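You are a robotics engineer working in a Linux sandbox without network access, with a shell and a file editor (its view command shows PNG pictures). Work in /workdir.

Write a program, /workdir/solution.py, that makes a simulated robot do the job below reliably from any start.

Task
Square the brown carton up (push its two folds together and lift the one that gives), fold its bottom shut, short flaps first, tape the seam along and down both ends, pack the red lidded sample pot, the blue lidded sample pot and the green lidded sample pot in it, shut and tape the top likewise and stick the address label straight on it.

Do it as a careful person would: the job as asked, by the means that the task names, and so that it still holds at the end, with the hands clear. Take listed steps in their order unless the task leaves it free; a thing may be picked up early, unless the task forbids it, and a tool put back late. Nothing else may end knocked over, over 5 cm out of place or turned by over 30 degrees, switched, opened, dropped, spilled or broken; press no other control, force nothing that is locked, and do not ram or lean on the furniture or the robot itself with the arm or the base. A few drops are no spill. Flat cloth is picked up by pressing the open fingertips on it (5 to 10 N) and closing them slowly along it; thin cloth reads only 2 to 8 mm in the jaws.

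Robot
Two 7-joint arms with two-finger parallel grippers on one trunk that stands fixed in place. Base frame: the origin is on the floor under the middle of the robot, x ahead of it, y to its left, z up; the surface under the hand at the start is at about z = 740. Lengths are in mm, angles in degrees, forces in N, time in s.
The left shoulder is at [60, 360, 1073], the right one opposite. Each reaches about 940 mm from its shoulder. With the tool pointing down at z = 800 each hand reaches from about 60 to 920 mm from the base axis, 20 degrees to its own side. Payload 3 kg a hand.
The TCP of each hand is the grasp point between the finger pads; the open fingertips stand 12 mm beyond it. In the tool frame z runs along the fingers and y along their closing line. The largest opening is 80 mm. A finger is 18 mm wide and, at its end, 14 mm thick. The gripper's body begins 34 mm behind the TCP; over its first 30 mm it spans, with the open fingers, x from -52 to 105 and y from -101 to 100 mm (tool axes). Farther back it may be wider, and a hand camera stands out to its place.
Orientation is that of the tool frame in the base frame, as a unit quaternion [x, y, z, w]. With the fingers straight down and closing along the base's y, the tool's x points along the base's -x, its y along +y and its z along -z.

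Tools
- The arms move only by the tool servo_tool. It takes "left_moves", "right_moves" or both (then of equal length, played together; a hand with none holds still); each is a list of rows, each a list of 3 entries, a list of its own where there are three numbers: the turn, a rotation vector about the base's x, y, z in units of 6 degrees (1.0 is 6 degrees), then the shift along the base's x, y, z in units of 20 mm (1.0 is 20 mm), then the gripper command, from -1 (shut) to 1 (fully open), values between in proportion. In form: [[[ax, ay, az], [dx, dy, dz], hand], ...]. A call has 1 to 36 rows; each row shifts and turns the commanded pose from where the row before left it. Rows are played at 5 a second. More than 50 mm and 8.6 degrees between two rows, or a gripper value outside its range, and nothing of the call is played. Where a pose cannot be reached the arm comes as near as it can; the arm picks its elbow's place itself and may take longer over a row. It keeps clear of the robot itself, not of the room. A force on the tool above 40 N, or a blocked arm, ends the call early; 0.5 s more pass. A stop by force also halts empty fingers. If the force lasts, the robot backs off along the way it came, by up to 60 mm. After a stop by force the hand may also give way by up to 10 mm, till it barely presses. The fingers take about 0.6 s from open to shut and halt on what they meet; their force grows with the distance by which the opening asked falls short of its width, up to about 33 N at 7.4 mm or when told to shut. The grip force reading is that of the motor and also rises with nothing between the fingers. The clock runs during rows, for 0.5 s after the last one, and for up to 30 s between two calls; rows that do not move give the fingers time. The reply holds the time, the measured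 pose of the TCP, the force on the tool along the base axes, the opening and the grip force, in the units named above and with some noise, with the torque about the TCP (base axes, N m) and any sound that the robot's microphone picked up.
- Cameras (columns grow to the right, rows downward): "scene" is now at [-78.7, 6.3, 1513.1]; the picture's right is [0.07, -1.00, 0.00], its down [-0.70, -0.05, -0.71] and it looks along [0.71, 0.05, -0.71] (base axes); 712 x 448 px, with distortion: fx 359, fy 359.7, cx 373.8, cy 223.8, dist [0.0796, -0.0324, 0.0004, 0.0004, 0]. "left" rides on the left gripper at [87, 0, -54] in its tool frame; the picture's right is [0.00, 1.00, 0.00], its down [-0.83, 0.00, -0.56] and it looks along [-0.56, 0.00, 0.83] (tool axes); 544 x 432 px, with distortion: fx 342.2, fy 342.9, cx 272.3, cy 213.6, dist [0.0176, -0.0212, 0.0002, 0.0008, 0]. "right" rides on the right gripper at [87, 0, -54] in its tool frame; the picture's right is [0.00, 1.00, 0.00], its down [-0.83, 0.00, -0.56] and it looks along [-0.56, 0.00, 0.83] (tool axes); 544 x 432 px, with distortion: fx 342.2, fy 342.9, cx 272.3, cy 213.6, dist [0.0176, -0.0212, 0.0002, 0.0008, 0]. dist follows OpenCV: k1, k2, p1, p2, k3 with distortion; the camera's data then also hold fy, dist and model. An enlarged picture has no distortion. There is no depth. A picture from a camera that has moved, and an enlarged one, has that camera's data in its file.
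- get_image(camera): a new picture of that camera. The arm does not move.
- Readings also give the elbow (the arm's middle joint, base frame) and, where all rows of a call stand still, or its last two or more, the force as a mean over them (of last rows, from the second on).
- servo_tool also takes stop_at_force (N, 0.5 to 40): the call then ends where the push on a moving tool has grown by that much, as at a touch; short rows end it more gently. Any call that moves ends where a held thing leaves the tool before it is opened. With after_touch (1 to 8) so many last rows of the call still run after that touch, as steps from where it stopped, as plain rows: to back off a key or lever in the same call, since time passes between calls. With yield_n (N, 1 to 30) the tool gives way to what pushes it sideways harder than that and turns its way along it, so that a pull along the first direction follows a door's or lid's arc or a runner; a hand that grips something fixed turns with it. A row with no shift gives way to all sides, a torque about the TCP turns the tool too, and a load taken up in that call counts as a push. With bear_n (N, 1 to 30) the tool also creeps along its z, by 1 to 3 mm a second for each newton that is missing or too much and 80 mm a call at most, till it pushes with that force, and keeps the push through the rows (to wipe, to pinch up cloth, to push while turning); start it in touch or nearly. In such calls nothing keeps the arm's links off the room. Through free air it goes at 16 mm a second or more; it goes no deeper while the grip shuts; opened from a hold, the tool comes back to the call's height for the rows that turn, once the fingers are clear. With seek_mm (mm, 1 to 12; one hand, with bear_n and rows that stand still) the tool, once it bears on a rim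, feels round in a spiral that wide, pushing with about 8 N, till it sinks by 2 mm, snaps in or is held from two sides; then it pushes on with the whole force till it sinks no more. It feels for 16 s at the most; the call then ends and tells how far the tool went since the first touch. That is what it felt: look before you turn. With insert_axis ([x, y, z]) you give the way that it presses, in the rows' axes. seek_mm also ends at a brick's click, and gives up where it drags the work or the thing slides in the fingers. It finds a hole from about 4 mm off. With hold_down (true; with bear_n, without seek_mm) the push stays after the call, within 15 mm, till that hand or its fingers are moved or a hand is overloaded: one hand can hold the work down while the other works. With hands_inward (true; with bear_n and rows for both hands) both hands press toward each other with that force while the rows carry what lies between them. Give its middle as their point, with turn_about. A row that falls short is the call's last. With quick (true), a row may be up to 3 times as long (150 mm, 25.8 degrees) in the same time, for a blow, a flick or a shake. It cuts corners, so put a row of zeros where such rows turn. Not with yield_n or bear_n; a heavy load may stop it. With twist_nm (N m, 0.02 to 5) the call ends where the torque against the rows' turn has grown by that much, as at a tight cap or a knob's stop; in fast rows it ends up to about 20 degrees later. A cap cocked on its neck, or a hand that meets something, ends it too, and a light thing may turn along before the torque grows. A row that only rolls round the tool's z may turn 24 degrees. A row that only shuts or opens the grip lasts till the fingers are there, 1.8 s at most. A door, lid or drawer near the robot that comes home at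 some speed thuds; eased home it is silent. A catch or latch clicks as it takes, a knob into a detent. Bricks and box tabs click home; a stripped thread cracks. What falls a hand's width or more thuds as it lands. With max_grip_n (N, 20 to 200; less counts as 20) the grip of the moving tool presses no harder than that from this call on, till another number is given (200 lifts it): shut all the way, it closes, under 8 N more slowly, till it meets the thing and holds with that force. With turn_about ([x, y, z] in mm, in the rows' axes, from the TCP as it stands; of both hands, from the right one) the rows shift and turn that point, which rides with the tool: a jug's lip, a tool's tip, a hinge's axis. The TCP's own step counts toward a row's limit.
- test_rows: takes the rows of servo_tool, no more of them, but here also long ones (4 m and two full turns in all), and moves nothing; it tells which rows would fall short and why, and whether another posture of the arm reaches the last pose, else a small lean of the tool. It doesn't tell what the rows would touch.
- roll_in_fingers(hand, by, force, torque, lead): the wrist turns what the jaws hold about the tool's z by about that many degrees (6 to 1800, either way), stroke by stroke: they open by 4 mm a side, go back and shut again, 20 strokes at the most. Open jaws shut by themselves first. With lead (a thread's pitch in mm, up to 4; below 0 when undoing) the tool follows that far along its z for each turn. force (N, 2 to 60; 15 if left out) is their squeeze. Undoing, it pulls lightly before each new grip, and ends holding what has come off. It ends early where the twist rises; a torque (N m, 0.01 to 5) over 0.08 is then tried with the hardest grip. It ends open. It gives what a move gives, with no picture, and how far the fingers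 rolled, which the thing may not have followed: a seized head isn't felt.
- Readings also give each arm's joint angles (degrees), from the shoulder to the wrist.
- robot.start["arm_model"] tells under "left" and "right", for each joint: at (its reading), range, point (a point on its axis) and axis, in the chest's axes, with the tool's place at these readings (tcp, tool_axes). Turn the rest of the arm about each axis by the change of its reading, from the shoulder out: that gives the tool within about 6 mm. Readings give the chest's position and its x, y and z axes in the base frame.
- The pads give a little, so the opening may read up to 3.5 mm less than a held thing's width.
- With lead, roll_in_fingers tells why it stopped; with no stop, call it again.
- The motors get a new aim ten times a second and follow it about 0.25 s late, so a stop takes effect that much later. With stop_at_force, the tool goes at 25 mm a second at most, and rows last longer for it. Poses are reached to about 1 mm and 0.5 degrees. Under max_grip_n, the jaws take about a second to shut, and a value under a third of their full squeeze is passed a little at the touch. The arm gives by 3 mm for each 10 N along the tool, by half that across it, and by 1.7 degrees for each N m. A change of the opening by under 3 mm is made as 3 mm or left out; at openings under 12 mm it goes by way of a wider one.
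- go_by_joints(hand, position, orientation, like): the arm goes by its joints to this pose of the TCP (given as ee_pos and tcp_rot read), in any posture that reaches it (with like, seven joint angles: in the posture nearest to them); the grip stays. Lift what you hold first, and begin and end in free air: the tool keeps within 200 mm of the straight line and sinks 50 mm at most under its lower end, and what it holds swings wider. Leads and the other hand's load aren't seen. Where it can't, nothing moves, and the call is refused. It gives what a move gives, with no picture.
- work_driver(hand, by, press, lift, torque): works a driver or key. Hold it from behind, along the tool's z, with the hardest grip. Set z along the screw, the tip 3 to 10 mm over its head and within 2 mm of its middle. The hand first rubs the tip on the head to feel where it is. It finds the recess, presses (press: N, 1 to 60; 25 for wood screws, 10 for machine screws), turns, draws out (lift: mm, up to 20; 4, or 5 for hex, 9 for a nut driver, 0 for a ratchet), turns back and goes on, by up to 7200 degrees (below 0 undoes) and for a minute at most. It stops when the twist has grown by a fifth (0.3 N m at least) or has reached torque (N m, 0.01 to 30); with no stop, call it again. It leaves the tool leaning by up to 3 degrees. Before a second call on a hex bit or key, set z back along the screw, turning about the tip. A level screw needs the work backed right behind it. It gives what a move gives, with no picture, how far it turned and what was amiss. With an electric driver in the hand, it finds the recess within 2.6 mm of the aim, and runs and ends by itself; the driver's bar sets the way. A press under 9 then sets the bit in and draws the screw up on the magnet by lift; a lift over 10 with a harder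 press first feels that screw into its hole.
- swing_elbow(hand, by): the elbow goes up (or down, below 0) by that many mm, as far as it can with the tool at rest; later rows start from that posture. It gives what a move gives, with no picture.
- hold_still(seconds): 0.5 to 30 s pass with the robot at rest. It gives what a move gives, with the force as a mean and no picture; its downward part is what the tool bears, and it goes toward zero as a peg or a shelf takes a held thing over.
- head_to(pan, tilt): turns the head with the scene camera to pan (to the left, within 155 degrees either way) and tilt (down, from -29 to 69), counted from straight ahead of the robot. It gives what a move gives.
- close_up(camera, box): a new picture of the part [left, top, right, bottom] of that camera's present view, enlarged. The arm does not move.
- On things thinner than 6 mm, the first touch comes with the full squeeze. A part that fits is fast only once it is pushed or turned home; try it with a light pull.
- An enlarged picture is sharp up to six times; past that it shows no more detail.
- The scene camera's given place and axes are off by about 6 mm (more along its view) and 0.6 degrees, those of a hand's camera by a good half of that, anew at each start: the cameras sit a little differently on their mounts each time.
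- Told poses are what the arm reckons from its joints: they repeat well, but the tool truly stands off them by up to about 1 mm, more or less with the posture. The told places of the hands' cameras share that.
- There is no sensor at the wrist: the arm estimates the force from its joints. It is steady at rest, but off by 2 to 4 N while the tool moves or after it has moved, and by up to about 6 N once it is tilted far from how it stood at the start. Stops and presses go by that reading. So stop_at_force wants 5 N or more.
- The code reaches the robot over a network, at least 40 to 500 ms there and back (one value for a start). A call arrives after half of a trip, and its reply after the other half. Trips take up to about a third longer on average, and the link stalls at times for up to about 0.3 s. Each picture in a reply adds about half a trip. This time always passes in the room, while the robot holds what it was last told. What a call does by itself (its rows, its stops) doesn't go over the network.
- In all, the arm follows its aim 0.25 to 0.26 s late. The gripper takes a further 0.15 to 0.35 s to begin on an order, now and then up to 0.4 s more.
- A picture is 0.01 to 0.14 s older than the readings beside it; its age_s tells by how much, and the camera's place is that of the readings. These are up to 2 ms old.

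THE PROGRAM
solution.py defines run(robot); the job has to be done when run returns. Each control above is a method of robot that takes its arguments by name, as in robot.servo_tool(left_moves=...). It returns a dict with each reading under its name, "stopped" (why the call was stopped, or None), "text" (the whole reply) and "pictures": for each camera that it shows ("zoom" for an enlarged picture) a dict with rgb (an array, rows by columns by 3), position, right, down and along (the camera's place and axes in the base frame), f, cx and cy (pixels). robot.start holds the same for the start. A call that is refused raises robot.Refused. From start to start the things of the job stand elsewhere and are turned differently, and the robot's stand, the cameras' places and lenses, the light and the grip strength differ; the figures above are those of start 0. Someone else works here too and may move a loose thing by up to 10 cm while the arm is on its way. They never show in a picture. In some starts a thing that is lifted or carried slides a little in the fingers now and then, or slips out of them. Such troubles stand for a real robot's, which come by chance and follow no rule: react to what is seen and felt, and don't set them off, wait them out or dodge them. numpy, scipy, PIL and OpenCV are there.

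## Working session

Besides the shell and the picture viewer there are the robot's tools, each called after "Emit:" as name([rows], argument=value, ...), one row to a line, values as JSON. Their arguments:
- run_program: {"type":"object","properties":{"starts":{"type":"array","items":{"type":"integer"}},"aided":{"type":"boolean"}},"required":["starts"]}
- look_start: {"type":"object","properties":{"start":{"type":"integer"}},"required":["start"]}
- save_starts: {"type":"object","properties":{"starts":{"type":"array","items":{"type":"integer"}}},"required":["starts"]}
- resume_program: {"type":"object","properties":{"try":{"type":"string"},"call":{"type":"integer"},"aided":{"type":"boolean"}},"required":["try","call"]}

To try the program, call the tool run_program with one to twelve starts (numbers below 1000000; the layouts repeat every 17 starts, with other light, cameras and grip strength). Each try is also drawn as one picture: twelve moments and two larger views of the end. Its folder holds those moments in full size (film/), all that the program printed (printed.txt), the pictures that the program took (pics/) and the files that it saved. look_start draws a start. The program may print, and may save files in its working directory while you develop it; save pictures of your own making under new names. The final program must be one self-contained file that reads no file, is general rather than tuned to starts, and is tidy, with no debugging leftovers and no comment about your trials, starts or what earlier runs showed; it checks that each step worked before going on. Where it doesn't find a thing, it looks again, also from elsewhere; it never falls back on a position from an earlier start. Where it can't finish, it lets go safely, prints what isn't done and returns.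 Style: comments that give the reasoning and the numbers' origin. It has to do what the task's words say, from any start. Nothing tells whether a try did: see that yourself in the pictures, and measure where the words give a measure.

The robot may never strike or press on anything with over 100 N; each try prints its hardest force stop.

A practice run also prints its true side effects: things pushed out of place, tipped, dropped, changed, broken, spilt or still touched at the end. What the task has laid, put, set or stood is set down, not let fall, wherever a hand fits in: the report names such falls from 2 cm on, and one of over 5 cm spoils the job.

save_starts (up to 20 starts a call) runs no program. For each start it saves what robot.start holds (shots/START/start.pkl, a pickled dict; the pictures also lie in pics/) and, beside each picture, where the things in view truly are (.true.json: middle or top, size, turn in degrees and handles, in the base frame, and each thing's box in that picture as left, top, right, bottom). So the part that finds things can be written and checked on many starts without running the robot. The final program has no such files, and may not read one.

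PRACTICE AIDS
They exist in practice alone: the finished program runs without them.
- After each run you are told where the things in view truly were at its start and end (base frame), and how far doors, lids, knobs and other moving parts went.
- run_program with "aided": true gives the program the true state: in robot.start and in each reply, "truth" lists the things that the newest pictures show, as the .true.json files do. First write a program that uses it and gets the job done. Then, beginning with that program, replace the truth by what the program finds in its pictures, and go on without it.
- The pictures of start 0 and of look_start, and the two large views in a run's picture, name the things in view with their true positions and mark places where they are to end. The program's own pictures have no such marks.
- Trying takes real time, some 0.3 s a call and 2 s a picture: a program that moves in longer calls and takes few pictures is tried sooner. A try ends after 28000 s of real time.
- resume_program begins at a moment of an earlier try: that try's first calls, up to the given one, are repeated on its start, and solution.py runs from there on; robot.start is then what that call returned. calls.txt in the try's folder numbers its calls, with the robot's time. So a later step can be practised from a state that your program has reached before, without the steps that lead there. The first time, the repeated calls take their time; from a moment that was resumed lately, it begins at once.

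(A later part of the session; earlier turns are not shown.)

```bash
cd /workdir; ls; cat lib.py; cat ex.py; cat solution.py
```

```text
ex.py
kin.py
lay.py
lib.py
lm
mont.py
pics
rp
runs
shots
solution.py
start0
v
import numpy as np, cv2
from scipy.spatial.transform import Rotation as Rot, Slerp
np.set_printoptions(precision=1, suppress=True, linewidth=200)
A = lambda *v: np.array(v, float)
def unit(v):
    v = np.asarray(v, float); return v / np.linalg.norm(v)
def frame(z, y):
    z = unit(z); y = unit(np.asarray(y, float) - z * np.dot(y, z))
    return np.column_stack([np.cross(y, z), y, z])
def framex(z, x):
    return frame(z, np.cross(z, x))
def rot(axis, deg):
    return Rot.from_rotvec(unit(axis) * np.radians(deg)).as_matrix()
def rotvec(R): return np.degrees(Rot.from_matrix(R).as_rotvec())
def cosd(a): return np.cos(np.radians(a))
def sind(a): return np.sin(np.radians(a))
X, Y, Z = np.eye(3)
DOWN = frame(-Z, Y)
HANDS = ('left', 'right')
def proj(pic, P):
    d = np.asarray(P, float) - pic['position']
    z = d @ pic['along']; x = d @ pic['right'] / z; y = d @ pic['down'] / z
    k = pic.get('dist')
    if k is not None:
        r2 = x*x + y*y; f = 1 + k[0]*r2 + k[1]*r2**2 + k[4]*r2**3
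        x, y = x*f + 2*k[2]*x*y + k[3]*(r2+2*x*x), y*f + k[2]*(r2+2*y*y) + 2*k[3]*x*y
    return np.stack([pic['cx'] + pic['f']*x, pic['cy'] + pic.get('fy', pic['f'])*y], -1)
CAM_P = A(87, 0, -54); CAM_A = unit([-0.56, 0, 0.83])
def look_pose(target, R, dist):
    return np.asarray(target, float) - R @ (CAM_P + CAM_A * dist)

class Bot:
    def __init__(s, robot):
        s.r = robot; s.last = robot.start; s.T = {}
        if 'left_ee_pos' not in s.last: s.last = robot.hold_still(seconds=0.5)
        s.g = {h: (float(np.clip(s.last[h + '_finger_gap'], 0, 80)) if s.last[h+'_gripper_force'] < 5 else 0.) for h in HANDS}
        s.cmd = {h: (s.pos(h), s.R(h)) for h in HANDS}
        s.note(robot.start)
    def note(s, r):
        if r.get('truth'):
            t = r['truth']; t = t['things'] if isinstance(t, dict) else t
            s.T = {x['name'].replace('brown carton ', ''): x for x in t}
    def pos(s, h): return np.array(s.last[h + '_ee_pos'], float)
    def R(s, h): return Rot.from_quat(s.last[h + '_tcp_rot']).as_matrix()
    def F(s, h): return np.array(s.last[h + '_force'], float)
    def gap(s, h): return s.last[h + '_finger_gap']
    def call(s, name, **k):
        r = getattr(s.r, name)(**k)
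        if 'left_ee_pos' in r: s.last = r
        s.note(r)
        return r
    def sync(s, hands=HANDS):
        for h in hands: s.cmd[h] = (s.pos(h), s.R(h))
    def path(s, step=40, turn=8, **k):
        """left=/right= lists of (p,R,gap) waypoints (None keeps)."""
        W = {h: k.pop(h) for h in HANDS if h in k}
        rows = {h: [] for h in W}
        cur = {h: s.cmd[h] for h in W}
        for i in range(max(map(len, W.values()))):
            nxt, n = {}, 1
            for h in W:
                t = (list(W[h][i]) if i < len(W[h]) else []) + [None] * 3
                p = cur[h][0] if t[0] is None else np.array(t[0], float)
                R = cur[h][1] if t[1] is None else t[1]
                if t[2] is not None: s.g[h] = t[2]
                nxt[h] = (p, R)
                n = max(n, int(np.ceil(np.linalg.norm(p - cur[h][0]) / step - 1e-6)),
                        int(np.ceil(np.linalg.norm(rotvec(R @ cur[h][1].T)) / turn - 1e-6)))
            for h in W:
                rows[h] += [[(rotvec(nxt[h][1] @ cur[h][1].T) / n / 6).tolist(), ((nxt[h][0] - cur[h][0]) / n / 20).tolist(), s.g[h] / 40 - 1]] * n
            cur = nxt
        N = len(next(iter(rows.values())))
        for i in range(0, N, 36):
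            r = s.call('servo_tool', **{h + '_moves': rows[h][i:i + 36] for h in W}, **k)
            if r['stopped']:
                print('   STOP', r['stopped'][8:75]); s.sync(W); return r
        for h in W:
            s.cmd[h] = cur[h]
            e = np.linalg.norm(s.pos(h) - cur[h][0]); ea = np.linalg.norm(rotvec(s.R(h) @ cur[h][1].T))
            if e > 25 or ea > 6 or any(h + ' hand' in l and 'short by' in l for l in r['text'].split('\n')):
                print('   SHORT', h, round(e, 1), round(ea, 1), s.last[h + '_joint angles'], [l[-95:] for l in r['text'].split('\n') if 'short by' in l]); s.sync([h])
        return r
    def go(s, **k):
        return s.path(**{a: ([v] if a in HANDS else v) for a, v in k.items()})
    def st(s, tag='', hands=HANDS):
        print(tag, 't%.0f' % s.last['time'], *['%s p%s d%s F%s g%.1f' % (h[0].upper(), s.pos(h), s.pos(h) - s.cmd[h][0], s.F(h), s.gap(h)) for h in hands])
    def ang(s):
        return ' '.join('%s=%g' % (''.join(w[0] for w in n.split()), x['now']) for n, x in sorted(s.T.items()) if 'now' in x)
    def snap(s, tag='', at=(680, 0, 830), size=260):
        if not hasattr(s, 'scene'): s.scene = s.call('get_image', camera='scene')['pictures']['scene']
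        c = proj(s.scene, at); w = size * s.scene['f'] / np.linalg.norm(np.array(at) - s.scene['position'])
        r = s.call('close_up', camera='scene', box=[int(c[0] - w), int(c[1] - w * .63), int(c[0] + w), int(c[1] + w * .63)])
        c = s.T.get('brown carton')
        print('  [%s]' % tag, s.ang(), c and (c['centre'], c['yaw'], c['tilt']))
        return r
def ray(pic, uv):
    uv = np.asarray(uv, float); K = np.array([[pic['f'],0,pic['cx']],[0,pic.get('fy',pic['f']),pic['cy']],[0,0,1]])
    n = cv2.undistortPoints(uv.reshape(-1,1,2), K, np.array(pic['dist'],float) if pic.get('dist') is not None else None).reshape(-1,2)
    d = np.asarray(pic['along']) + n[:,:1]*np.asarray(pic['right']) + n[:,1:]*np.asarray(pic['down'])
    return d.reshape(uv.shape[:-1]+(3,))
def hit(pic, uv, z):
    d = ray(pic, uv); o = np.asarray(pic['position'])
    return o + d * ((z - o[2]) / d[..., 2:])
def loadpic(f):
    import json
    p = {k: (np.array(v) if isinstance(v, list) else v) for k, v in json.load(open(f[:-4] + '.json')).items()}
    p['rgb'] = cv2.imread(f)[..., ::-1].copy(); return p
exec(open('/workdir/lib.py').read())
def flat(b):
    c=b.T['brown carton']; u=A(cosd(c['yaw']),sind(c['yaw']),0); return A(*c['centre'][:2],740),u,np.cross(Z,u)
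def drag(b,C1,yaw1):
    C,u,a=flat(b); u1=A(cosd(yaw1),sind(yaw1),0)
    R=framex(-Z,u); b.go(left=(C-u*30+Z*150,R,80),right=([560,-300,950],DOWN))
    b.go(left=(C-u*30+Z*30,))
    b.go(left=(C-u*30+Z*10,),stop_at_force=6,step=4); b.st('t')
    z=b.cmd['left'][0][2]-740-5
    b.go(left=(C-u*30+Z*z,)); b.st('p')
    b.go(left=(C1-u1*30+Z*z,framex(-Z,u1)),step=8,turn=2); b.st('dragged')
    b.go(left=(C1-u1*30+Z*150,)); b.snap('drag')
def zoom_at(b,cam,P,half):
    pic=b.call('get_image',camera=cam)['pictures'][cam]
    for p in np.atleast_2d(P):
        c=proj(pic,p); w=half*pic['f']/np.linalg.norm(p-pic['position'])
        b.call('close_up',camera=cam,box=[int(c[0]-w),int(c[1]-w*.6),int(c[0]+w),int(c[1]+w*.6)])
def drag(b,C1,yaw1):
    C,u,a=flat(b); u1=A(cosd(yaw1),sind(yaw1),0)
    P=lambda C,u,z:dict(left=(C-u*70+Z*z,framex(-Z,-u),0),right=(C+u*200+Z*(z+2),framex(-Z,-u),0))
    b.go(**P(C,u,150)); b.go(**P(C,u,30)); b.go(**P(C,u,16),step=4); b.st('p')
    b.go(**P(C1,u1,16),step=8,turn=2); b.st('dragged')
    b.go(**P(C1,u1,150)); b.snap('drag')
class Gun:
    def __init__(s,b,beta=15,at=45):
        s.b=b; g=b.T['red tape gun']; u=A(cosd(g['yaw']),sind(g['yaw']),0); v=np.cross(Z,u); H=A(*g['handles'][0])
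        s.G0=np.column_stack([u,v,Z]); s.Rg=rot(Y,-beta)@DOWN; s.grip=H+u*at-Z*2
        s.roller=A(234.8-at,-33.1,3)
    def take(s):
        b=s.b
        b.go(right=(s.grip+Z*120,s.G0@s.Rg,60)); b.go(right=(s.grip,),step=15)
        b.go(right=(None,None,0)); b.go(right=(s.grip+Z*150,),step=20); b.st('gun',('right',))
    def pose(s,P,lean,t=-X,n=Z):
        w=np.cross(-n,-t); G=rot(w,lean)@np.column_stack([-n,-t,w])
        return (P-G@s.roller,G@s.Rg)
def square(b,top=90,shift=40):
    C,u,a=flat(b)
    Lf=C-101*u; Rf=C+241*u
    RL=framex(-Z,-u); RR=framex(-Z,-u)
    b.go(left=(Lf-u*16+Z*160,RL,70), right=(Rf+u*16+Z*160,RR,70))
    b.go(left=(Lf-u*16+Z*30,), right=(Rf+u*16+Z*30,))
    b.go(left=(Lf-u*16+Z*13.,), right=(Rf+u*16+Z*14,),step=5)
    pre=lambda th: np.interp(th,[2,5,10,20,30],[17,17,9,4,2.])
    sh=lambda th: np.interp(th,[20,75],[0,shift])
    def Lp(th):
        ph=np.interp(th,[40,85],[0,25]); R=rot(a,-ph)@RL; h=.5+18*sind(ph)
        return (Lf+u*(pre(th)+sh(th)+h/np.tan(np.radians(max(th,40)))*(th>30)-3.5*sind(th))+Z*h-R@A(-9,0,12.5),R)
    def Rp(th):
        return (Rf+u*(9-pre(th)+sh(th)+140*(cosd(th)-1)+3.5*sind(th))+Z*(14+140*(sind(th)-sind(2))),RR)
    b.go(left=Lp(2),right=Rp(2),step=3); b.st('push')
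    def sweep(t0,t1,d=3):
        ts=np.linspace(t0,t1,int(abs(t1-t0)/d)+2)[1:]
        b.path(left=[Lp(t) for t in ts],right=[Rp(t) for t in ts]); b.st('th%d'%t1)
    sweep(2,10,.7); sweep(10,55); sweep(55,top); b.snap('top')
    b.path(right=[(Rp(t)[0]+u*(top-t)*.15,) for t in np.arange(top-4,35,-4)]); b.snap('rel')
    b.go(left=(b.cmd['left'][0]-u*15+Z*10,),right=(b.cmd['right'][0]+u*10+Z*20,),step=10)
    b.go(left=(b.cmd['left'][0]-u*15+Z*230,RL),right=([560,-300,1020],DOWN))
def stand(b,xf=570,y0=50,g=45):
    C,u,a=flat(b)
    G=C-u*g+Z*2.5-a*(126-20)
    Rp=lambda ph: rot(Y,-ph)@framex(-Z,Y)
    b.path(left=[([520,G[1],1020],Rp(0),24),([470,G[1],950],Rp(45)),([420,G[1],830],Rp(90)),(G-a*50,)]); b.st('pre',('left',)); print(b.last['left_joint angles'])
    b.go(left=(G,),step=10); b.go(left=(None,None,0)); b.st('grip',('left',))
    b.go(left=(G+Z*30,),step=8)
    b.path(left=[(A(505,y0+g,880),Rp(65)),(A(540,y0+g,970),Rp(30)),(A(xf,y0+g,1000),Rp(0))],step=15,turn=4); b.snap('hang',(640,0,900))
    b.go(left=(A(xf,y0+g,973),),step=4); b.st('down',('left',))
def box(b):
    c=b.T['brown carton']; u=A(cosd(c['yaw']),sind(c['yaw']),0); a=np.cross(Z,u)
    if a[0]<0: a=-a
    f=A(*b.T['front bottom flap']['pivot']); k=A(*b.T['back bottom flap']['pivot'])
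    return (f+k)/2,np.column_stack([a,np.cross(Z,a),Z])
def longflaps(b,O,B):
    RL=B@rot(X,-30)@framex(-Z,Y); RR=B@rot(X,30)@framex(-Z,-Y)
    def P(al,off=0,up=0):
        x=72-52*sind(al)+14+1.75*cosd(al)+off; z=52*cosd(al)+1.75*sind(al)+4.5+up
        return dict(left=(O+B@A(-x,28,z)-RL@A(0,0,12.5),RL,0),right=(O+B@A(x,-28,z)-RR@A(0,0,12.5),RR,0))
    p=P(0,20,70); b.go(left=(p['left'][0]+Y*80,)+p['left'][1:],right=(p['right'][0]-Y*80,)+p['right'][1:]); b.go(**p); b.go(**P(0,15),step=15); b.st('pre')
    for a0,a1 in ((0,30),(30,60),(60,90)):
        W=[P(al) for al in np.arange(a0,a1+1,5)]
        b.path(left=[w['left'] for w in W],right=[w['right'] for w in W]); b.st('a%d'%a1); b.snap('',(640,40,900),220)
    W=[P(al) for al in (70,50,35)]+[P(35,0,50)]
    b.path(left=[w['left'] for w in W],right=[w['right'] for w in W]); b.snap('rel',(640,40,900),220)
def backfold(b,th0,top=136):
    C,u,a=flat(b); P0=C-100*u
    sh=lambda th: np.interp(th,[th0,66,120,top],[0,70,70,70])
    RL=framex(-Z,-u)
    def Lp(th,off=0):
        ph=np.interp(th,[40,72],[0,30]); R=rot(a,-ph)@RL; h=4+18*sind(ph); off+=1.4*max(0,th-83)
        return (P0+u*(sh(th)+(h-3.5)/np.tan(np.radians(th))-3.5/sind(th)+1.5-off)+Z*h-R@A(-9,0,12.5),R,70)
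    def Rp(th,press,s,off=0):
        tau=np.degrees(np.arcsin((3.5+25*sind(th)+3.5*cosd(th))/80)); R=rot(a,tau)@frame(-Z,-u)
        E=A(200+140*cosd(th)+3.5*sind(th),3.5+140*sind(th)-3.5*cosd(th))
        Q=E-25*A(cosd(th),sind(th))
        Q[0]=max(Q[0],E[0]-(E[1]-Q[1])*np.tan(np.radians(tau)))-4
        return (P0+u*(Q[0]+s+off)+Z*(Q[1]-press)-R@A(0,-40,12.5),R,80)
    l,r=Lp(th0,12),Rp(th0,-3,0,12)
    b.go(left=(l[0]+Z*170,)+l[1:],right=(r[0]+Z*100,)+r[1:]); b.go(left=l,right=r,step=15); b.st('in')
    pr=lambda th: np.interp(th,[72,84,100,125],[-4,13,11,2])
    ts=np.r_[np.arange(th0,70,3.),np.arange(70,97,2.)]
    for tt in (ts,):
        b.path(left=[Lp(t) for t in tt],right=[Rp(t,pr(t),sh(t)) for t in tt]); b.st(str(tt[-1])); b.snap()
    b.path(left=[(b.cmd['left'][0]-u*25+Z*10,),(b.cmd['left'][0]-u*50+Z*260,)],step=20); b.st('off'); b.snap()
    for t0,t1 in ((96,top),):
        b.path(right=[Rp(t,pr(t),sh(t)) for t in np.linspace(t0,t1,18)]); b.st(str(t1),('right',)); b.snap()
    b.path(right=[Rp(t,0,70) for t in np.linspace(top,90,14)]); b.snap('back')
    b.go(right=(b.cmd['right'][0]+u*15+Z*30,),step=8); b.go(right=(b.cmd['right'][0]+Z*80-Y*100,)); b.snap('rel')

def tumble(b,P0,yaw0,P1,yaw1,gap=50,g=50,lift=915):
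    """P0,P1: middle of the line through the two contact points"""
    def pose(P,yaw,ph,out):
        B=rot(Z,yaw)@rot(Y,ph); d={}
        for h,s in (('left',-1),('right',1)):
            R=B@rot(X,g*s)@framex(-Z,Y*s)
            d[h]=(P-B@Y*s*(103.5+out)-R@A(9,0,12.5),R,gap)
        return d
    def run(L,**k): return b.path(left=[w['left'] for w in L],right=[w['right'] for w in L],**k)
    w=pose(P0+Z*170,yaw0,-45,50)
    b.path(left=[([600,260,1050],framex(-Z,unit(-X-Y*1.5))),w['left']],right=[([600,-260,1050],framex(-Z,unit(-X+Y*1.5))),w['right']])
    run([pose(P0+Z*60,yaw0,-45,20),pose(P0,yaw0,-45,12)],step=20); run([pose(P0,yaw0,-45,-4)],step=4); b.st('sq'); b.snap()
    L=[]
    for s in np.linspace(0,1,25)[1:]:
        P=P0+(P1-P0)*s; P[2]=np.interp(s,[0,.15,.4,.7,1],[P0[2],P0[2]+50,lift,lift,P1[2]+25])
        L.append(pose(P,yaw0+(yaw1-yaw0)*s,np.interp(s,[.08,.92],[-45,45]),-4))
    run(L); b.st('up'); b.snap('up',(640,0,880))
    run([pose(P1,yaw1,45,-4)],step=5); b.st('down')
    run([pose(P1,yaw1,45,15)],step=5); run([pose(P1+Z*60,yaw1,45,25),pose(P1+Z*190,yaw1,0,70)]); b.snap('stands',(640,0,880))
def shortflaps(b,O,B):
    def P(y,z): return dict(left=(O+B@A(-8,101.75-y,z-4+12.5),B@DOWN,80),right=(O+B@A(-8,-101.75+y,z-4+12.5),B@DOWN,80))
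    def run(L,**k): return b.path(left=[w['left'] for w in L],right=[w['right'] for w in L],**k)
    w=P(-100,130); b.go(left=(w['left'][0],framex(-Z,unit(-X-Y))),right=(w['right'][0],framex(-Z,unit(-X+Y))))
    run([P(-90,110),P(-75,45)]); run([P(41*sind(p)-55,41*cosd(p)+1) for p in range(0,91,8)]); b.st('90'); b.snap('',O,220)
    run([P(-14,-22),P(-24,-41),P(-38,-42)],step=5); b.st('deep'); b.snap('',O,220)
    run([P(-24,-41),P(-14,-22),P(-16,10),P(-25,95)],step=12); b.snap('rel',O,220)
GUN2=dict(yaw=-3,handles=[[599,-359,777]])
def taperun(b,g,O,B,segs,step=6):
    """segs: list of (y,z,psi) in carton frame, z from the top face"""
    W=[]
    for y,z,psi in segs:
        W.append(g.pose(O+B@A(0,y,z+1.75),psi,B@Y,Z))
    return b.path(right=W,step=step,turn=4)
exec(open('/workdir/ex.py').read())
def run(robot):
    b = Bot(robot); b.g['left']=50; b.T['red tape gun']=GUN2
    b.cmd['left']=(b.pos('left')-Z*7,b.R('left'))
    g=Gun(b); g.take()
    O=A(628.5,19.5,922); B=rot(Z,-4)
    def S(t=''):
        b.st(t); b.snap(t,(630,20,900),220); b.call('get_image',camera='right')
    b.go(right=g.pose(O+B@A(0,-200,120),-60,B@Y,Z)); print(b.last['right_joint angles'])
    taperun(b,g,O,B,[(-135,-60,-60)],20); S('pre')
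    taperun(b,g,O,B,[(-111,-60,-60)],3); S('touch')
    taperun(b,g,O,B,[(-111,-5,-60)]); S('up')
    taperun(b,g,O,B,[(-109,3,-45),(-103,7,-25),(-90,7,0),(-20,7,10)]); S('top')
```

```bash
cd /workdir; cat kin.py; cat lm; cat rp; cat mont.py; ls runs | tail -5; ls runs/028_start2 runs/028_start2/film runs/028_start2/pics; cat runs/028_start2/printed.txt | head -60
```

```text
# offline Panda model (development only)
import pickle
exec(open('/workdir/lib.py').read())
_d=pickle.load(open('/workdir/shots/0/start.pkl','rb')); AM=_d['arm_model']; CH=A(0,0,1073.2)
LIM={h:np.array(AM[h]['range']) for h in HANDS}
def _r(ax,t):
    K=np.array([[0,-ax[2],ax[1]],[ax[2],0,-ax[0]],[-ax[1],ax[0],0]]); return np.eye(3)+np.sin(t)*K+(1-np.cos(t))*K@K
def fk(h,q):
    m=AM[h]; R=np.eye(3); t=np.zeros(3); P=[];W=[]
    for i in range(7):
        p=np.array(m['point'][i]); w=unit(m['axis'][i]); P.append(R@p+t+CH); W.append(R@w)
        Ri=_r(w,np.radians(q[i]-m['at'][i])); t=t+R@(p-Ri@p); R=R@Ri
    return R@np.array(m['tcp'])+t+CH, R@np.array(m['tool_axes']).T, np.array(P), np.array(W)
HOME={'left':A(7.5,-2.8,-4.1,133.1,0,49.7,3.3),'right':A(1.2,-3,1.1,133.3,0,49.5,2.1)}
def ik(h,p,R,q,it=60):
    q=np.array(q,float); lo,hi=LIM[h].T; mid=(lo+hi)/2; half=(hi-lo)/2
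    for k in range(it):
        pp,RR,P,W=fk(h,q); e=np.r_[(p-pp)/300,np.radians(rotvec(R@RR.T))]
        J=np.vstack([np.cross(W,pp-P).T/300,W.T])
        Ji=J.T@np.linalg.inv(J@J.T+1e-4*np.eye(6))
        s=(q-mid)/half; g=-np.sign(s)*np.maximum(np.abs(s)-.75,0)*1.0; g[2]+=-0.05*np.radians(q[2])
        dq=Ji@e+(np.eye(7)-Ji@J)@g*(k<it-8); m=np.abs(dq).max(); dq*=min(1,.2/max(m,1e-9))
        q=np.clip(q+np.degrees(dq),lo+1,hi-1)
        if m<2e-4 and np.abs(e).max()<1e-3: break
    pp,RR,_,_=fk(h,q)
    return q,np.linalg.norm(p-pp),np.linalg.norm(rotvec(R@RR.T))
def track(h,poses,q=None,show=True,step=40,turn=8):
    q=HOME[h] if q is None else q; p0,R0=fk(h,q)[:2]; out=[]
    for p,R in poses:
        p=np.array(p,float); rv=rotvec(R@R0.T); n=max(1,int(np.linalg.norm(p-p0)/step)+1,int(np.linalg.norm(rv)/turn)+1); worst=0
        for i in range(1,n+1):
            q,ep,ea=ik(h,p0+(p-p0)*i/n,Rot.from_rotvec(np.radians(rv)*i/n).as_matrix()@R0,q,25); worst=max(worst,ep,ea)
        mg=np.minimum(q-LIM[h][:,0],LIM[h][:,1]-q)
        if show: print(h[0],p.round(),q.round(),'err %.1f margin %.0f(j%d)'%(worst,mg.min(),mg.argmin()+1),'elbow',fk(h,q)[2][3].round())
        out.append(q); p0,R0=p,R
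    return out
#!/bin/bash
# lm cols width pattern [sed-range] : montage from the latest run
d=$(ls -d /workdir/runs/* | tail -1); rm -f /workdir/v/m.png
python3 /workdir/mont.py $1 $2 $(ls $d/pics/*.png | grep -v /000_ | grep -E "$3" | sed -n "${4:-p}")
#!/bin/bash
cat $(ls -d /workdir/runs/* | tail -1)/printed.txt
import sys,cv2,numpy as np,glob,os
def mont(files,out,cols=2,w=712):
    ims=[]
    for f in files:
        i=cv2.imread(f); i=cv2.resize(i,(w,int(i.shape[0]*w/i.shape[1])),interpolation=cv2.INTER_AREA if w<i.shape[1] else cv2.INTER_CUBIC)
        cv2.putText(i,os.path.basename(f)[:-4],(4,14),0,0.5,(0,0,0),3);cv2.putText(i,os.path.basename(f)[:-4],(4,14),0,0.5,(0,255,255),1); ims.append(i)
    rows=[]
    for k in range(0,len(ims),cols):
        r=ims[k:k+cols]; H=max(i.shape[0] for i in r)
        r=[np.pad(i,((0,H-i.shape[0]),(0,0),(0,0))) for i in r]
        while len(r)<cols: r.append(r[0]*0)
        rows.append(np.hstack(r))
    cv2.imwrite(out,np.vstack(rows))
if __name__=='__main__':
    mont(sys.argv[3:],'/workdir/v/m.png',int(sys.argv[1]),int(sys.argv[2]))
024_start2
025_start2
026_start2
027_start2
028_start2
runs/028_start2:
calls.txt
film
film.png
pics
printed.txt
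solution.py

runs/028_start2/film:
00_77s.png
01_83s.png
02_88s.png
03_95s.png
04_100s.png
05_107s.png
06_114s.png
07_123s.png
08_132s.png
09_134s.png
10_146s.png
11_146s.png

runs/028_start2/pics:
091_zoom.json
091_zoom.png
100_scene.json
100_scene.png
101_zoom.json
101_zoom.png
102_right.json
102_right.png
105_zoom.json
105_zoom.png
106_right.json
106_right.png
108_zoom.json
108_zoom.png
109_right.json
109_right.png
113_zoom.json
113_zoom.png
114_right.json
114_right.png
   STOP in row 4 (right hand): the held thing left the tool; the commanded 
gun t128 R p[ 643.4 -360.2  847.9] d[0. 0. 0.] F[ 0.3 -0.4  0. ] g0.0
[77.7, -72.5, -81.7, 142.9, -164.0, 31.1, -23.8]
   SHORT right 145.5 0.7 [80.8, -98.7, -90.3, 146.1, -163.6, 40.3, -50.0] [': row 3 (row 3: joint 2, 5 at its end (1 is at the shoulder); short by 12.0 mm and 1.0 degrees)']
pre t134 L p[636.7  94.3 941. ] d[ 0.9 -0.4  9.7] F[-2.1  1.1  7.1] g49.6 R p[ 607.  -346.  1066.5] d[0. 0. 0.] F[1.8 3.  0.8] g0.0
  [pre] bbf=86.8 btf=1.7 bw=91.9 fbf=87.2 ftf=0.4 lbf=91.1 ltf=0 lw=88.1 rbf=91.1 rw=88.1 ([558.0, 27.0, 866.0], -94.0, 90)
   SHORT right 141.4 1.8 [81.6, -98.4, -91.5, 146.0, -164.2, 40.6, -49.6] ['n: row 4 (row 4: joint 2, 5 at its end (1 is at the shoulder); short by 5.0 mm and 1.0 degrees)']
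touch t137 L p[636.7  94.3 941. ] d[ 0.9 -0.4  9.7] F[-2.1  0.6  7.2] g49.6 R p[ 607.8 -338.3 1054.8] d[0. 0. 0.] F[1.5 2.4 1.5] g0.0
  [touch] bbf=86.8 btf=1.7 bw=91.9 fbf=87.2 ftf=0.4 lbf=91.1 ltf=0 lw=88.1 rbf=91.1 rw=88.1 ([558.0, 27.0, 866.0], -94.0, 90)
   SHORT right 92.1 2.4 [82.0, -98.7, -91.9, 145.8, -163.8, 40.5, -50.3] ['n: row 2 (row 2: joint 2, 5 at its end (1 is at the shoulder); short by 7.0 mm and 1.0 degrees)']
up t138 L p[636.8  94.3 941. ] d[ 1.  -0.4  9.7] F[-2.   0.9  7.2] g49.6 R p[ 608.2 -335.6 1051.5] d[0. 0. 0.] F[0.4 2.4 0.9] g0.0
  [up] bbf=86.8 btf=1.7 bw=91.9 fbf=87.2 ftf=0.4 lbf=91.1 ltf=0 lw=88.1 rbf=91.1 rw=88.1 ([558.0, 27.0, 866.0], -94.0, 90)
   SHORT right 169.2 41.9 [111.4, -69.4, -83.3, 142.4, -150.6, 66.9, -49.8] []
top t146 L p[636.5  94.2 940.9] d[ 0.7 -0.5  9.6] F[-2.   0.3  7.2] g49.6 R p[ 619.6 -161.1 1071.9] d[0. 0. 0.] F[0.3 2.7 1. ] g0.0
  [top] bbf=86.8 btf=1.7 bw=91.9 fbf=87.3 ftf=0.4 lbf=91.1 ltf=0 lw=88.1 rbf=91.1 rw=88.1 ([558.0, 27.0, 866.0], -94.0, 90)
```

```bash
cd /workdir; tail -32 runs/028_start2/calls.txt | cut -c1-200; python3 mont.py 2 712 runs/028_start2/film/08_132s.png runs/028_start2/pics/100_scene.png runs/028_start2/film/07_123s.png runs/028_start2/pics/102_right.png; cat shots/2/*scene.true.json 2>/dev/null | head -c 3000; ls shots/2 shots/2/pics
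```

```text
59 104.8 s close_up
60 106.9 s servo_tool
61 106.9 s close_up
62 108.9 s servo_tool
63 109.0 s close_up
64 111.3 s servo_tool
65 111.4 s close_up
66 114.4 s servo_tool
67 115.8 s servo_tool
68 118.2 s servo_tool
69 120.2 s servo_tool
70 120.2 s close_up
71 122.6 s servo_tool
72 124.7 s servo_tool
73 125.9 s servo_tool
74 127.6 s servo_tool
75 132.4 s servo_tool
76 134.3 s servo_tool
77 134.3 s get_image
78 134.4 s close_up
79 134.5 s get_image
80 135.9 s servo_tool
81 137.3 s servo_tool
82 137.4 s close_up
83 137.4 s get_image
84 138.4 s servo_tool
85 138.5 s close_up
86 138.6 s get_image
87 140.2 s servo_tool
88 146.2 s servo_tool
89 146.2 s close_up
90 146.3 s get_image
shots/2:
pics
start.pkl

shots/2/pics:
000_left.json
000_left.png
000_left.true.json
000_right.json
000_right.png
000_right.true.json
000_scene.json
000_scene.png
000_scene.true.json
```

View /workdir/v/m.png

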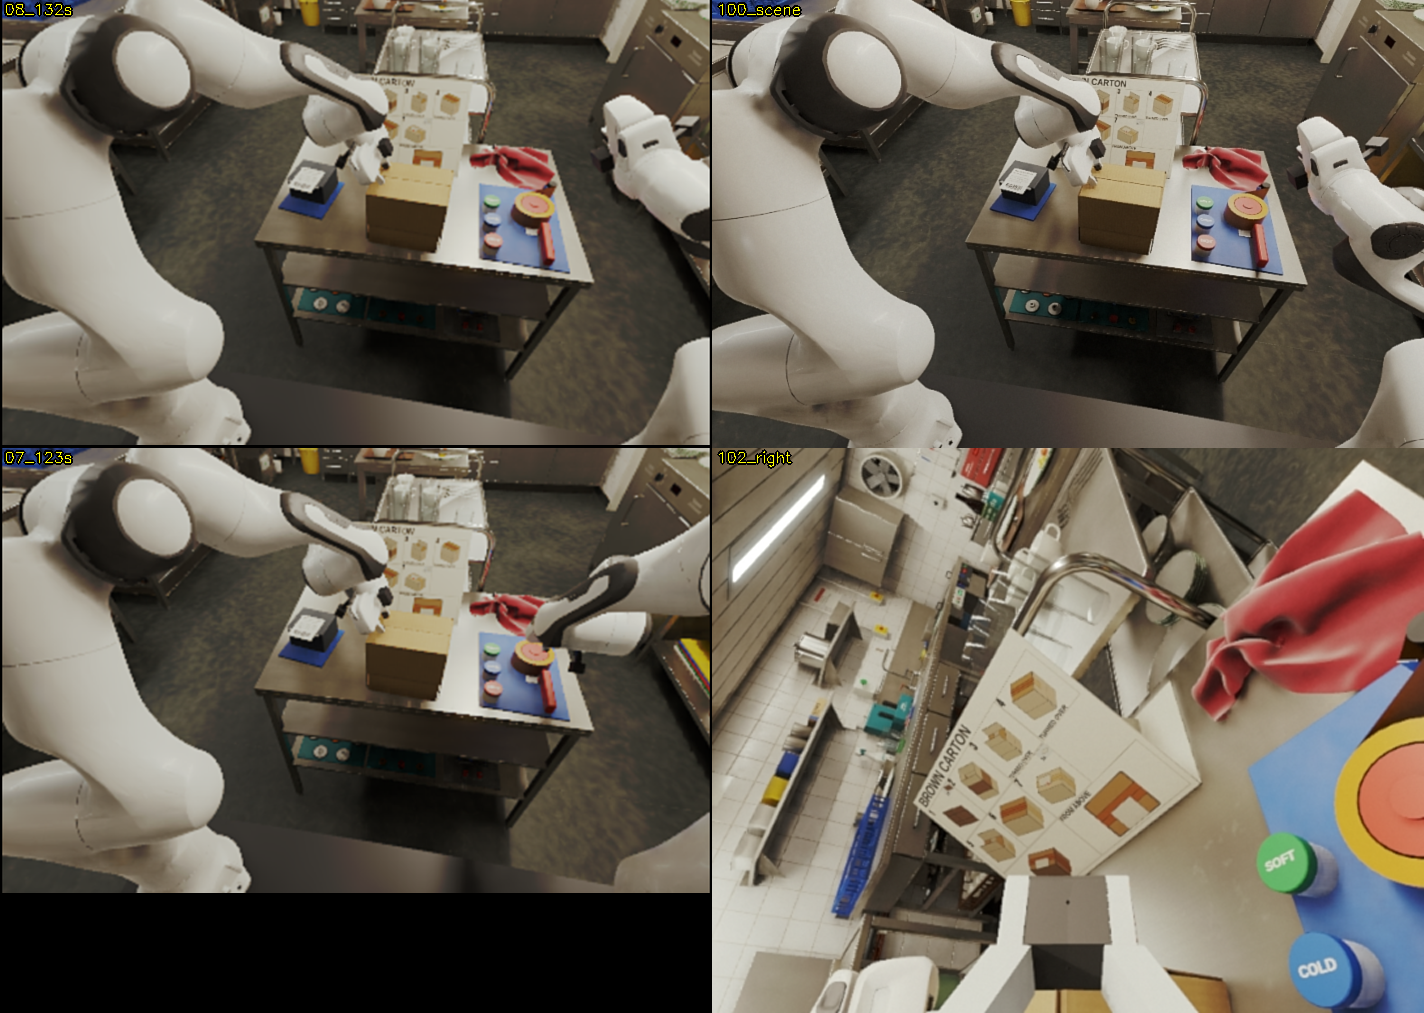

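```bash
cd /workdir; python3 -c "
import json
t=json.load(open('shots/2/pics/000_scene.true.json'))
t=t['things'] if isinstance(t,dict) else t
for x in t: print(json.dumps(x)[:330])
"; ls v; for d in runs/0{01,02,03,04,05,06,07,08,09,10,11,12}*; do echo $d $(ls $d/pics | grep -c png) $(grep -c -i gun $d/solution.py); done
```

```text
{"name": "brown carton", "centre": [674.0, 77.0, 742.0], "size": [200.0, 111.0, 4.0], "yaw": -83.0, "tilt": 0, "foot_top_z": [740.0, 743.0]}
{"name": "red lidded sample pot", "centre": [582.0, -216.0, 770.0], "size": [48.0, 48.0, 43.0], "yaw": -93.0, "tilt": 0, "foot_top_z": [748.0, 791.0], "box": [482, 234, 504, 258]}
{"name": "brown carton inside", "top": [624.0, 71.0, 813.0], "size": [188.0, 128.0], "yaw": -83.0}
{"name": "blue lidded sample pot", "centre": [662.0, -220.0, 770.0], "size": [48.0, 48.0, 43.0], "yaw": -93.0, "tilt": 0, "foot_top_z": [748.0, 791.0], "box": [482, 214, 502, 235]}
{"name": "green lidded sample pot", "centre": [741.0, -224.0, 770.0], "size": [48.0, 48.0, 43.0], "yaw": -93.0, "tilt": 0, "foot_top_z": [748.0, 791.0], "box": [482, 196, 502, 216]}
{"name": "address label", "centre": [712.0, 337.0, 823.0], "size": [76.0, 100.0, 0.0], "yaw": -101.0, "tilt": 0, "foot_top_z": [822.0, 824.0], "box": [287, 168, 325, 194]}
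{"name": "red tape gun", "centre": [694.0, -347.0, 777.0], "size": [307.0, 125.0, 58.0], "yaw": -3.0, "tilt": 0, "foot_top_z": [748.0, 807.0], "handles": [[599.0, -359.0, 777.0]], "box": [512, 182, 558, 267]}
{"name": "sample board", "centre": [703.0, -308.0, 744.0], "size": [230.0, 320.0, 8.0], "yaw": -93.0, "tilt": 0, "foot_top_z": [740.0, 749.0], "box": [479, 184, 571, 275]}
{"name": "brown carton left bottom flap", "centre": [583.0, 97.0, 748.0], "handles": [[559.0, 71.0, 749.0]], "moves": "turns", "axis": [0.12, -0.99, 0.03], "pivot": [619.0, 101.0, 748.0], "now": 0.0, "shut_open": [90.0, 0.0], "box": [354, 228, 402, 247]}
{"name": "label feeder", "centre": [745.0, 331.0, 785.0], "size": [120.0, 118.0, 75.0], "yaw": -101.0, "tilt": 0, "foot_top_z": [748.0, 823.0], "box": [286, 160, 338, 206]}
{"name": "brown carton left wall", "centre": [670.0, 107.0, 748.0], "moves": "turns", "axis": [-0.99, -0.12, 0.0], "pivot": [678.0, 38.0, 749.0], "now": 2.0, "shut_open": [90.0, 0.0], "box": [355, 204, 402, 229]}
{"name": "brown carton front bottom flap", "centre": [583.0, 66.0, 742.0], "handles": [[552.0, 95.0, 742.0]], "moves": "turns", "axis": [-0.12, 0.99, 0.0], "pivot": [618.0, 71.0, 742.0], "now": 0.0, "shut_open": [90.0, 0.0], "box": [354, 231, 423, 252]}
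{"name": "brown carton right bottom flap", "centre": [607.0, -102.0, 744.0], "handles": [[577.0, -83.0, 743.0]], "moves": "turns", "axis": [-0.12, 0.99, -0.03], "pivot": [643.0, -98.0, 744.0], "now": -0.0, "shut_open": [90.0, 0.0], "box": [426, 249, 461, 251]}
{"name": "brown carton back bottom flap", "centre": [600.0, -73.0, 751.0], "handles": [[577.0, -108.0, 751.0]], "moves": "turns", "axis": [0.12, -0.99, 0.0], "pivot": [635.0, -68.0, 751.0], "now": 0.0, "shut_open": [90.0, 0.0], "box": [404, 229, 475, 251]}
{"name": "label board", "centre": [729.0, 334.0, 744.0], "size": [150.0, 180.0, 8.0], "yaw": -101.0, "tilt": 0, "foot_top_z": [740.0, 748.0], "box": [277, 182, 345, 221]}
{"name": "brown carton right wall", "centre": [694.0, -92.0, 744.0], "moves": "turns", "axis": [-0.99, -0.12, 0.0], "pivot": [686.0, -22.0, 743.0], "now": 2.0, "shut_open": [90.0, 0.0]}
m.png
m1.png
sc0.png
sc12.png
sc6.png
runs/001* 0
runs/002_start0 10 0
runs/003_start0 21 0
runs/004_start0 7 0
runs/005_start2 12 0
runs/006_start2 13 0
runs/007_start2 12 0
runs/008_start3 9 0
runs/009_start2 6 0
runs/010_start2 12 0
runs/011_start2 12 0
runs/012_start0 11 14ls: cannot access 'runs/001*/pics': No such file or directory
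grep: runs/001*/solution.py: No such file or directory
```

```bash
cd /workdir; ls runs runs/012_start0/pics runs/013*/pics runs/003*/pics | grep -v json | tr '\n' ' '; python3 mont.py 3 544 $(ls runs/012_start0/pics/*.png | grep -v 000_ | head -9)
```

```text
runs: 002_start0 003_start0 004_start0 005_start2 006_start2 007_start2 008_start3 009_start2 010_start2 011_start2 012_start0 013_start0 014_start2 015_start2 016_start2 017_start2 018_start2 019_start2 020_start2 021_start2 022_start2 023_start2 024_start2 025_start2 026_start2 027_start2 028_start2  runs/003_start0/pics: 000_left.png 000_right.png 000_scene.png 002_zoom.png 003_zoom.png 004_zoom.png 005_zoom.png 006_zoom.png 007_zoom.png 010_right.png 011_zoom.png 013_right.png 014_zoom.png 017_right.png 018_zoom.png 022_right.png 023_zoom.png 025_right.png 026_zoom.png 029_right.png 030_zoom.png  runs/012_start0/pics: 000_left.png 000_right.png 000_scene.png 008_scene.png 009_zoom.png 010_right.png 013_zoom.png 020_zoom.png 023_zoom.png 027_zoom.png 028_right.png  runs/013_start0/pics: 000_left.png 000_right.png 000_scene.png 014_scene.png 015_zoom.png 022_zoom.png 028_zoom.png 035_zoom.png 042_zoom.png 
```

View /workdir/v/m.png

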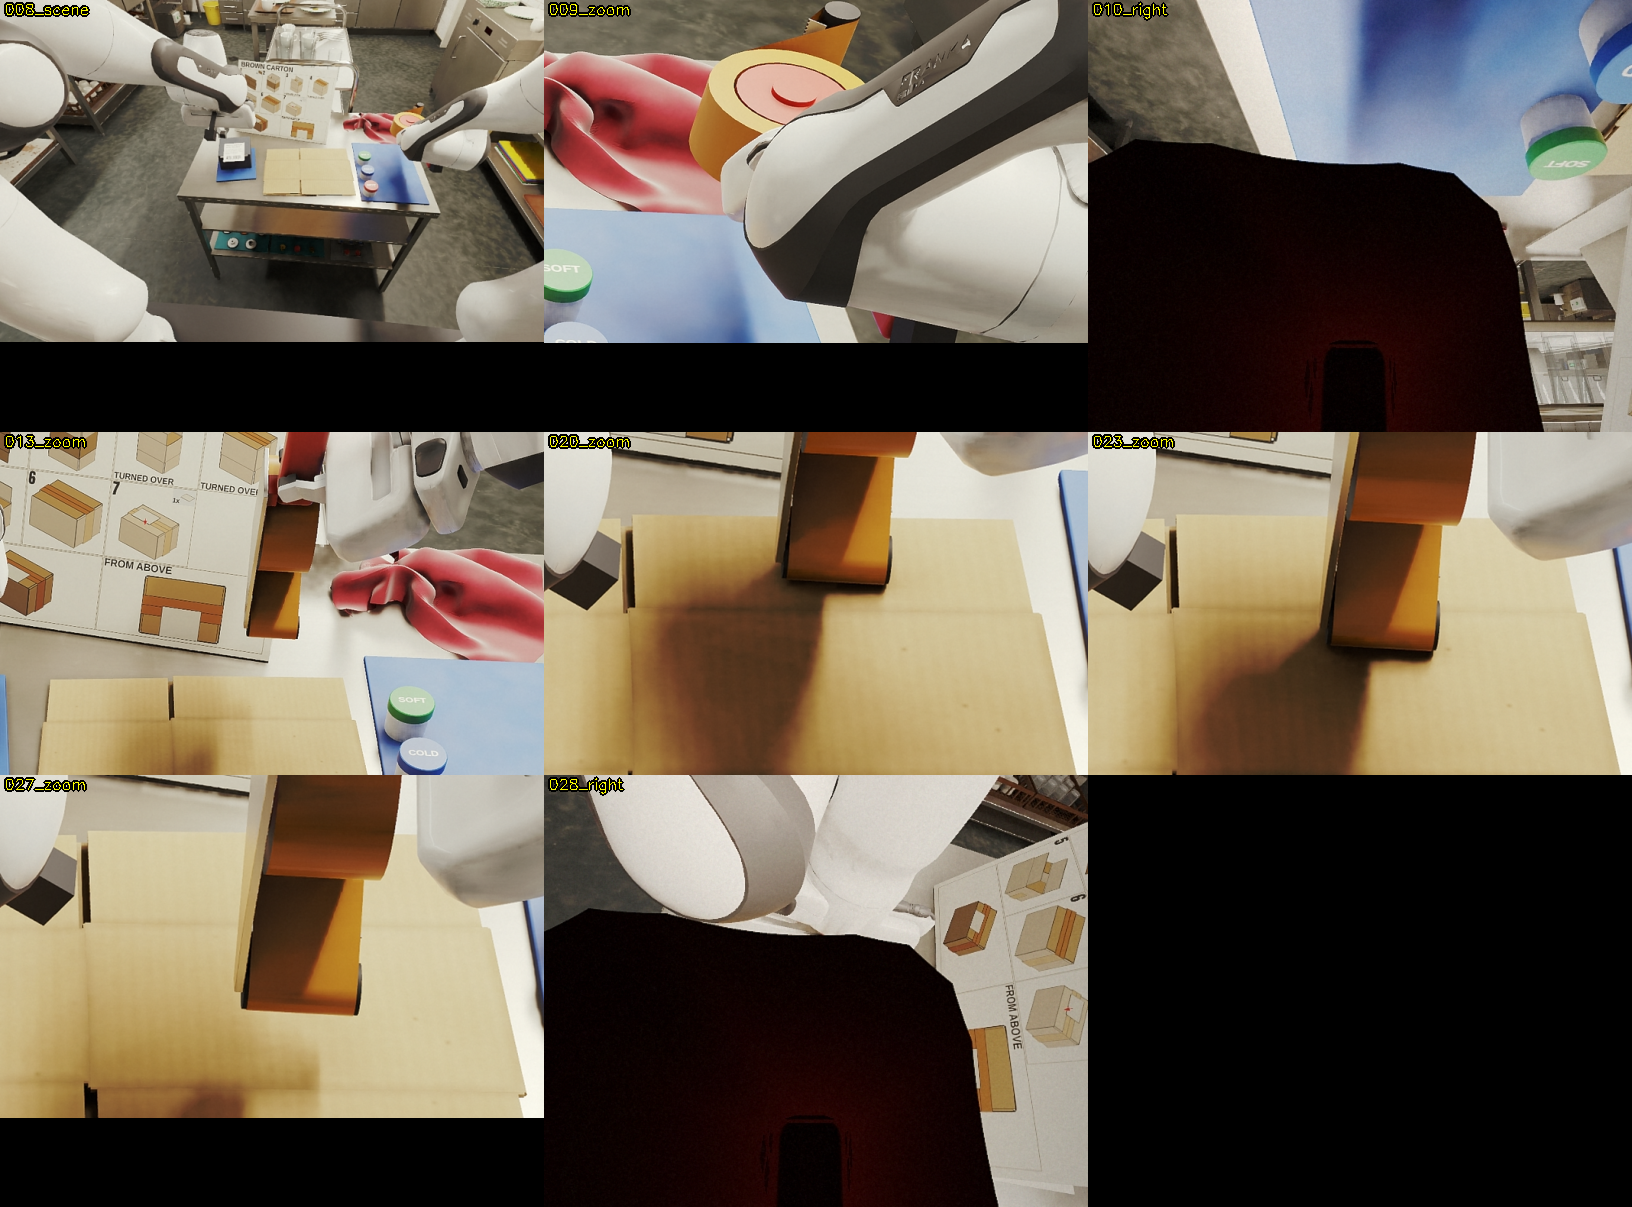

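```bash
cd /workdir; python3 mont.py 3 544 $(ls runs/003_start0/pics/*.png | grep -E '00[2-3]_|01[0-9]_|02[0-9]_' | head -12)
```

```text
(no output)
```

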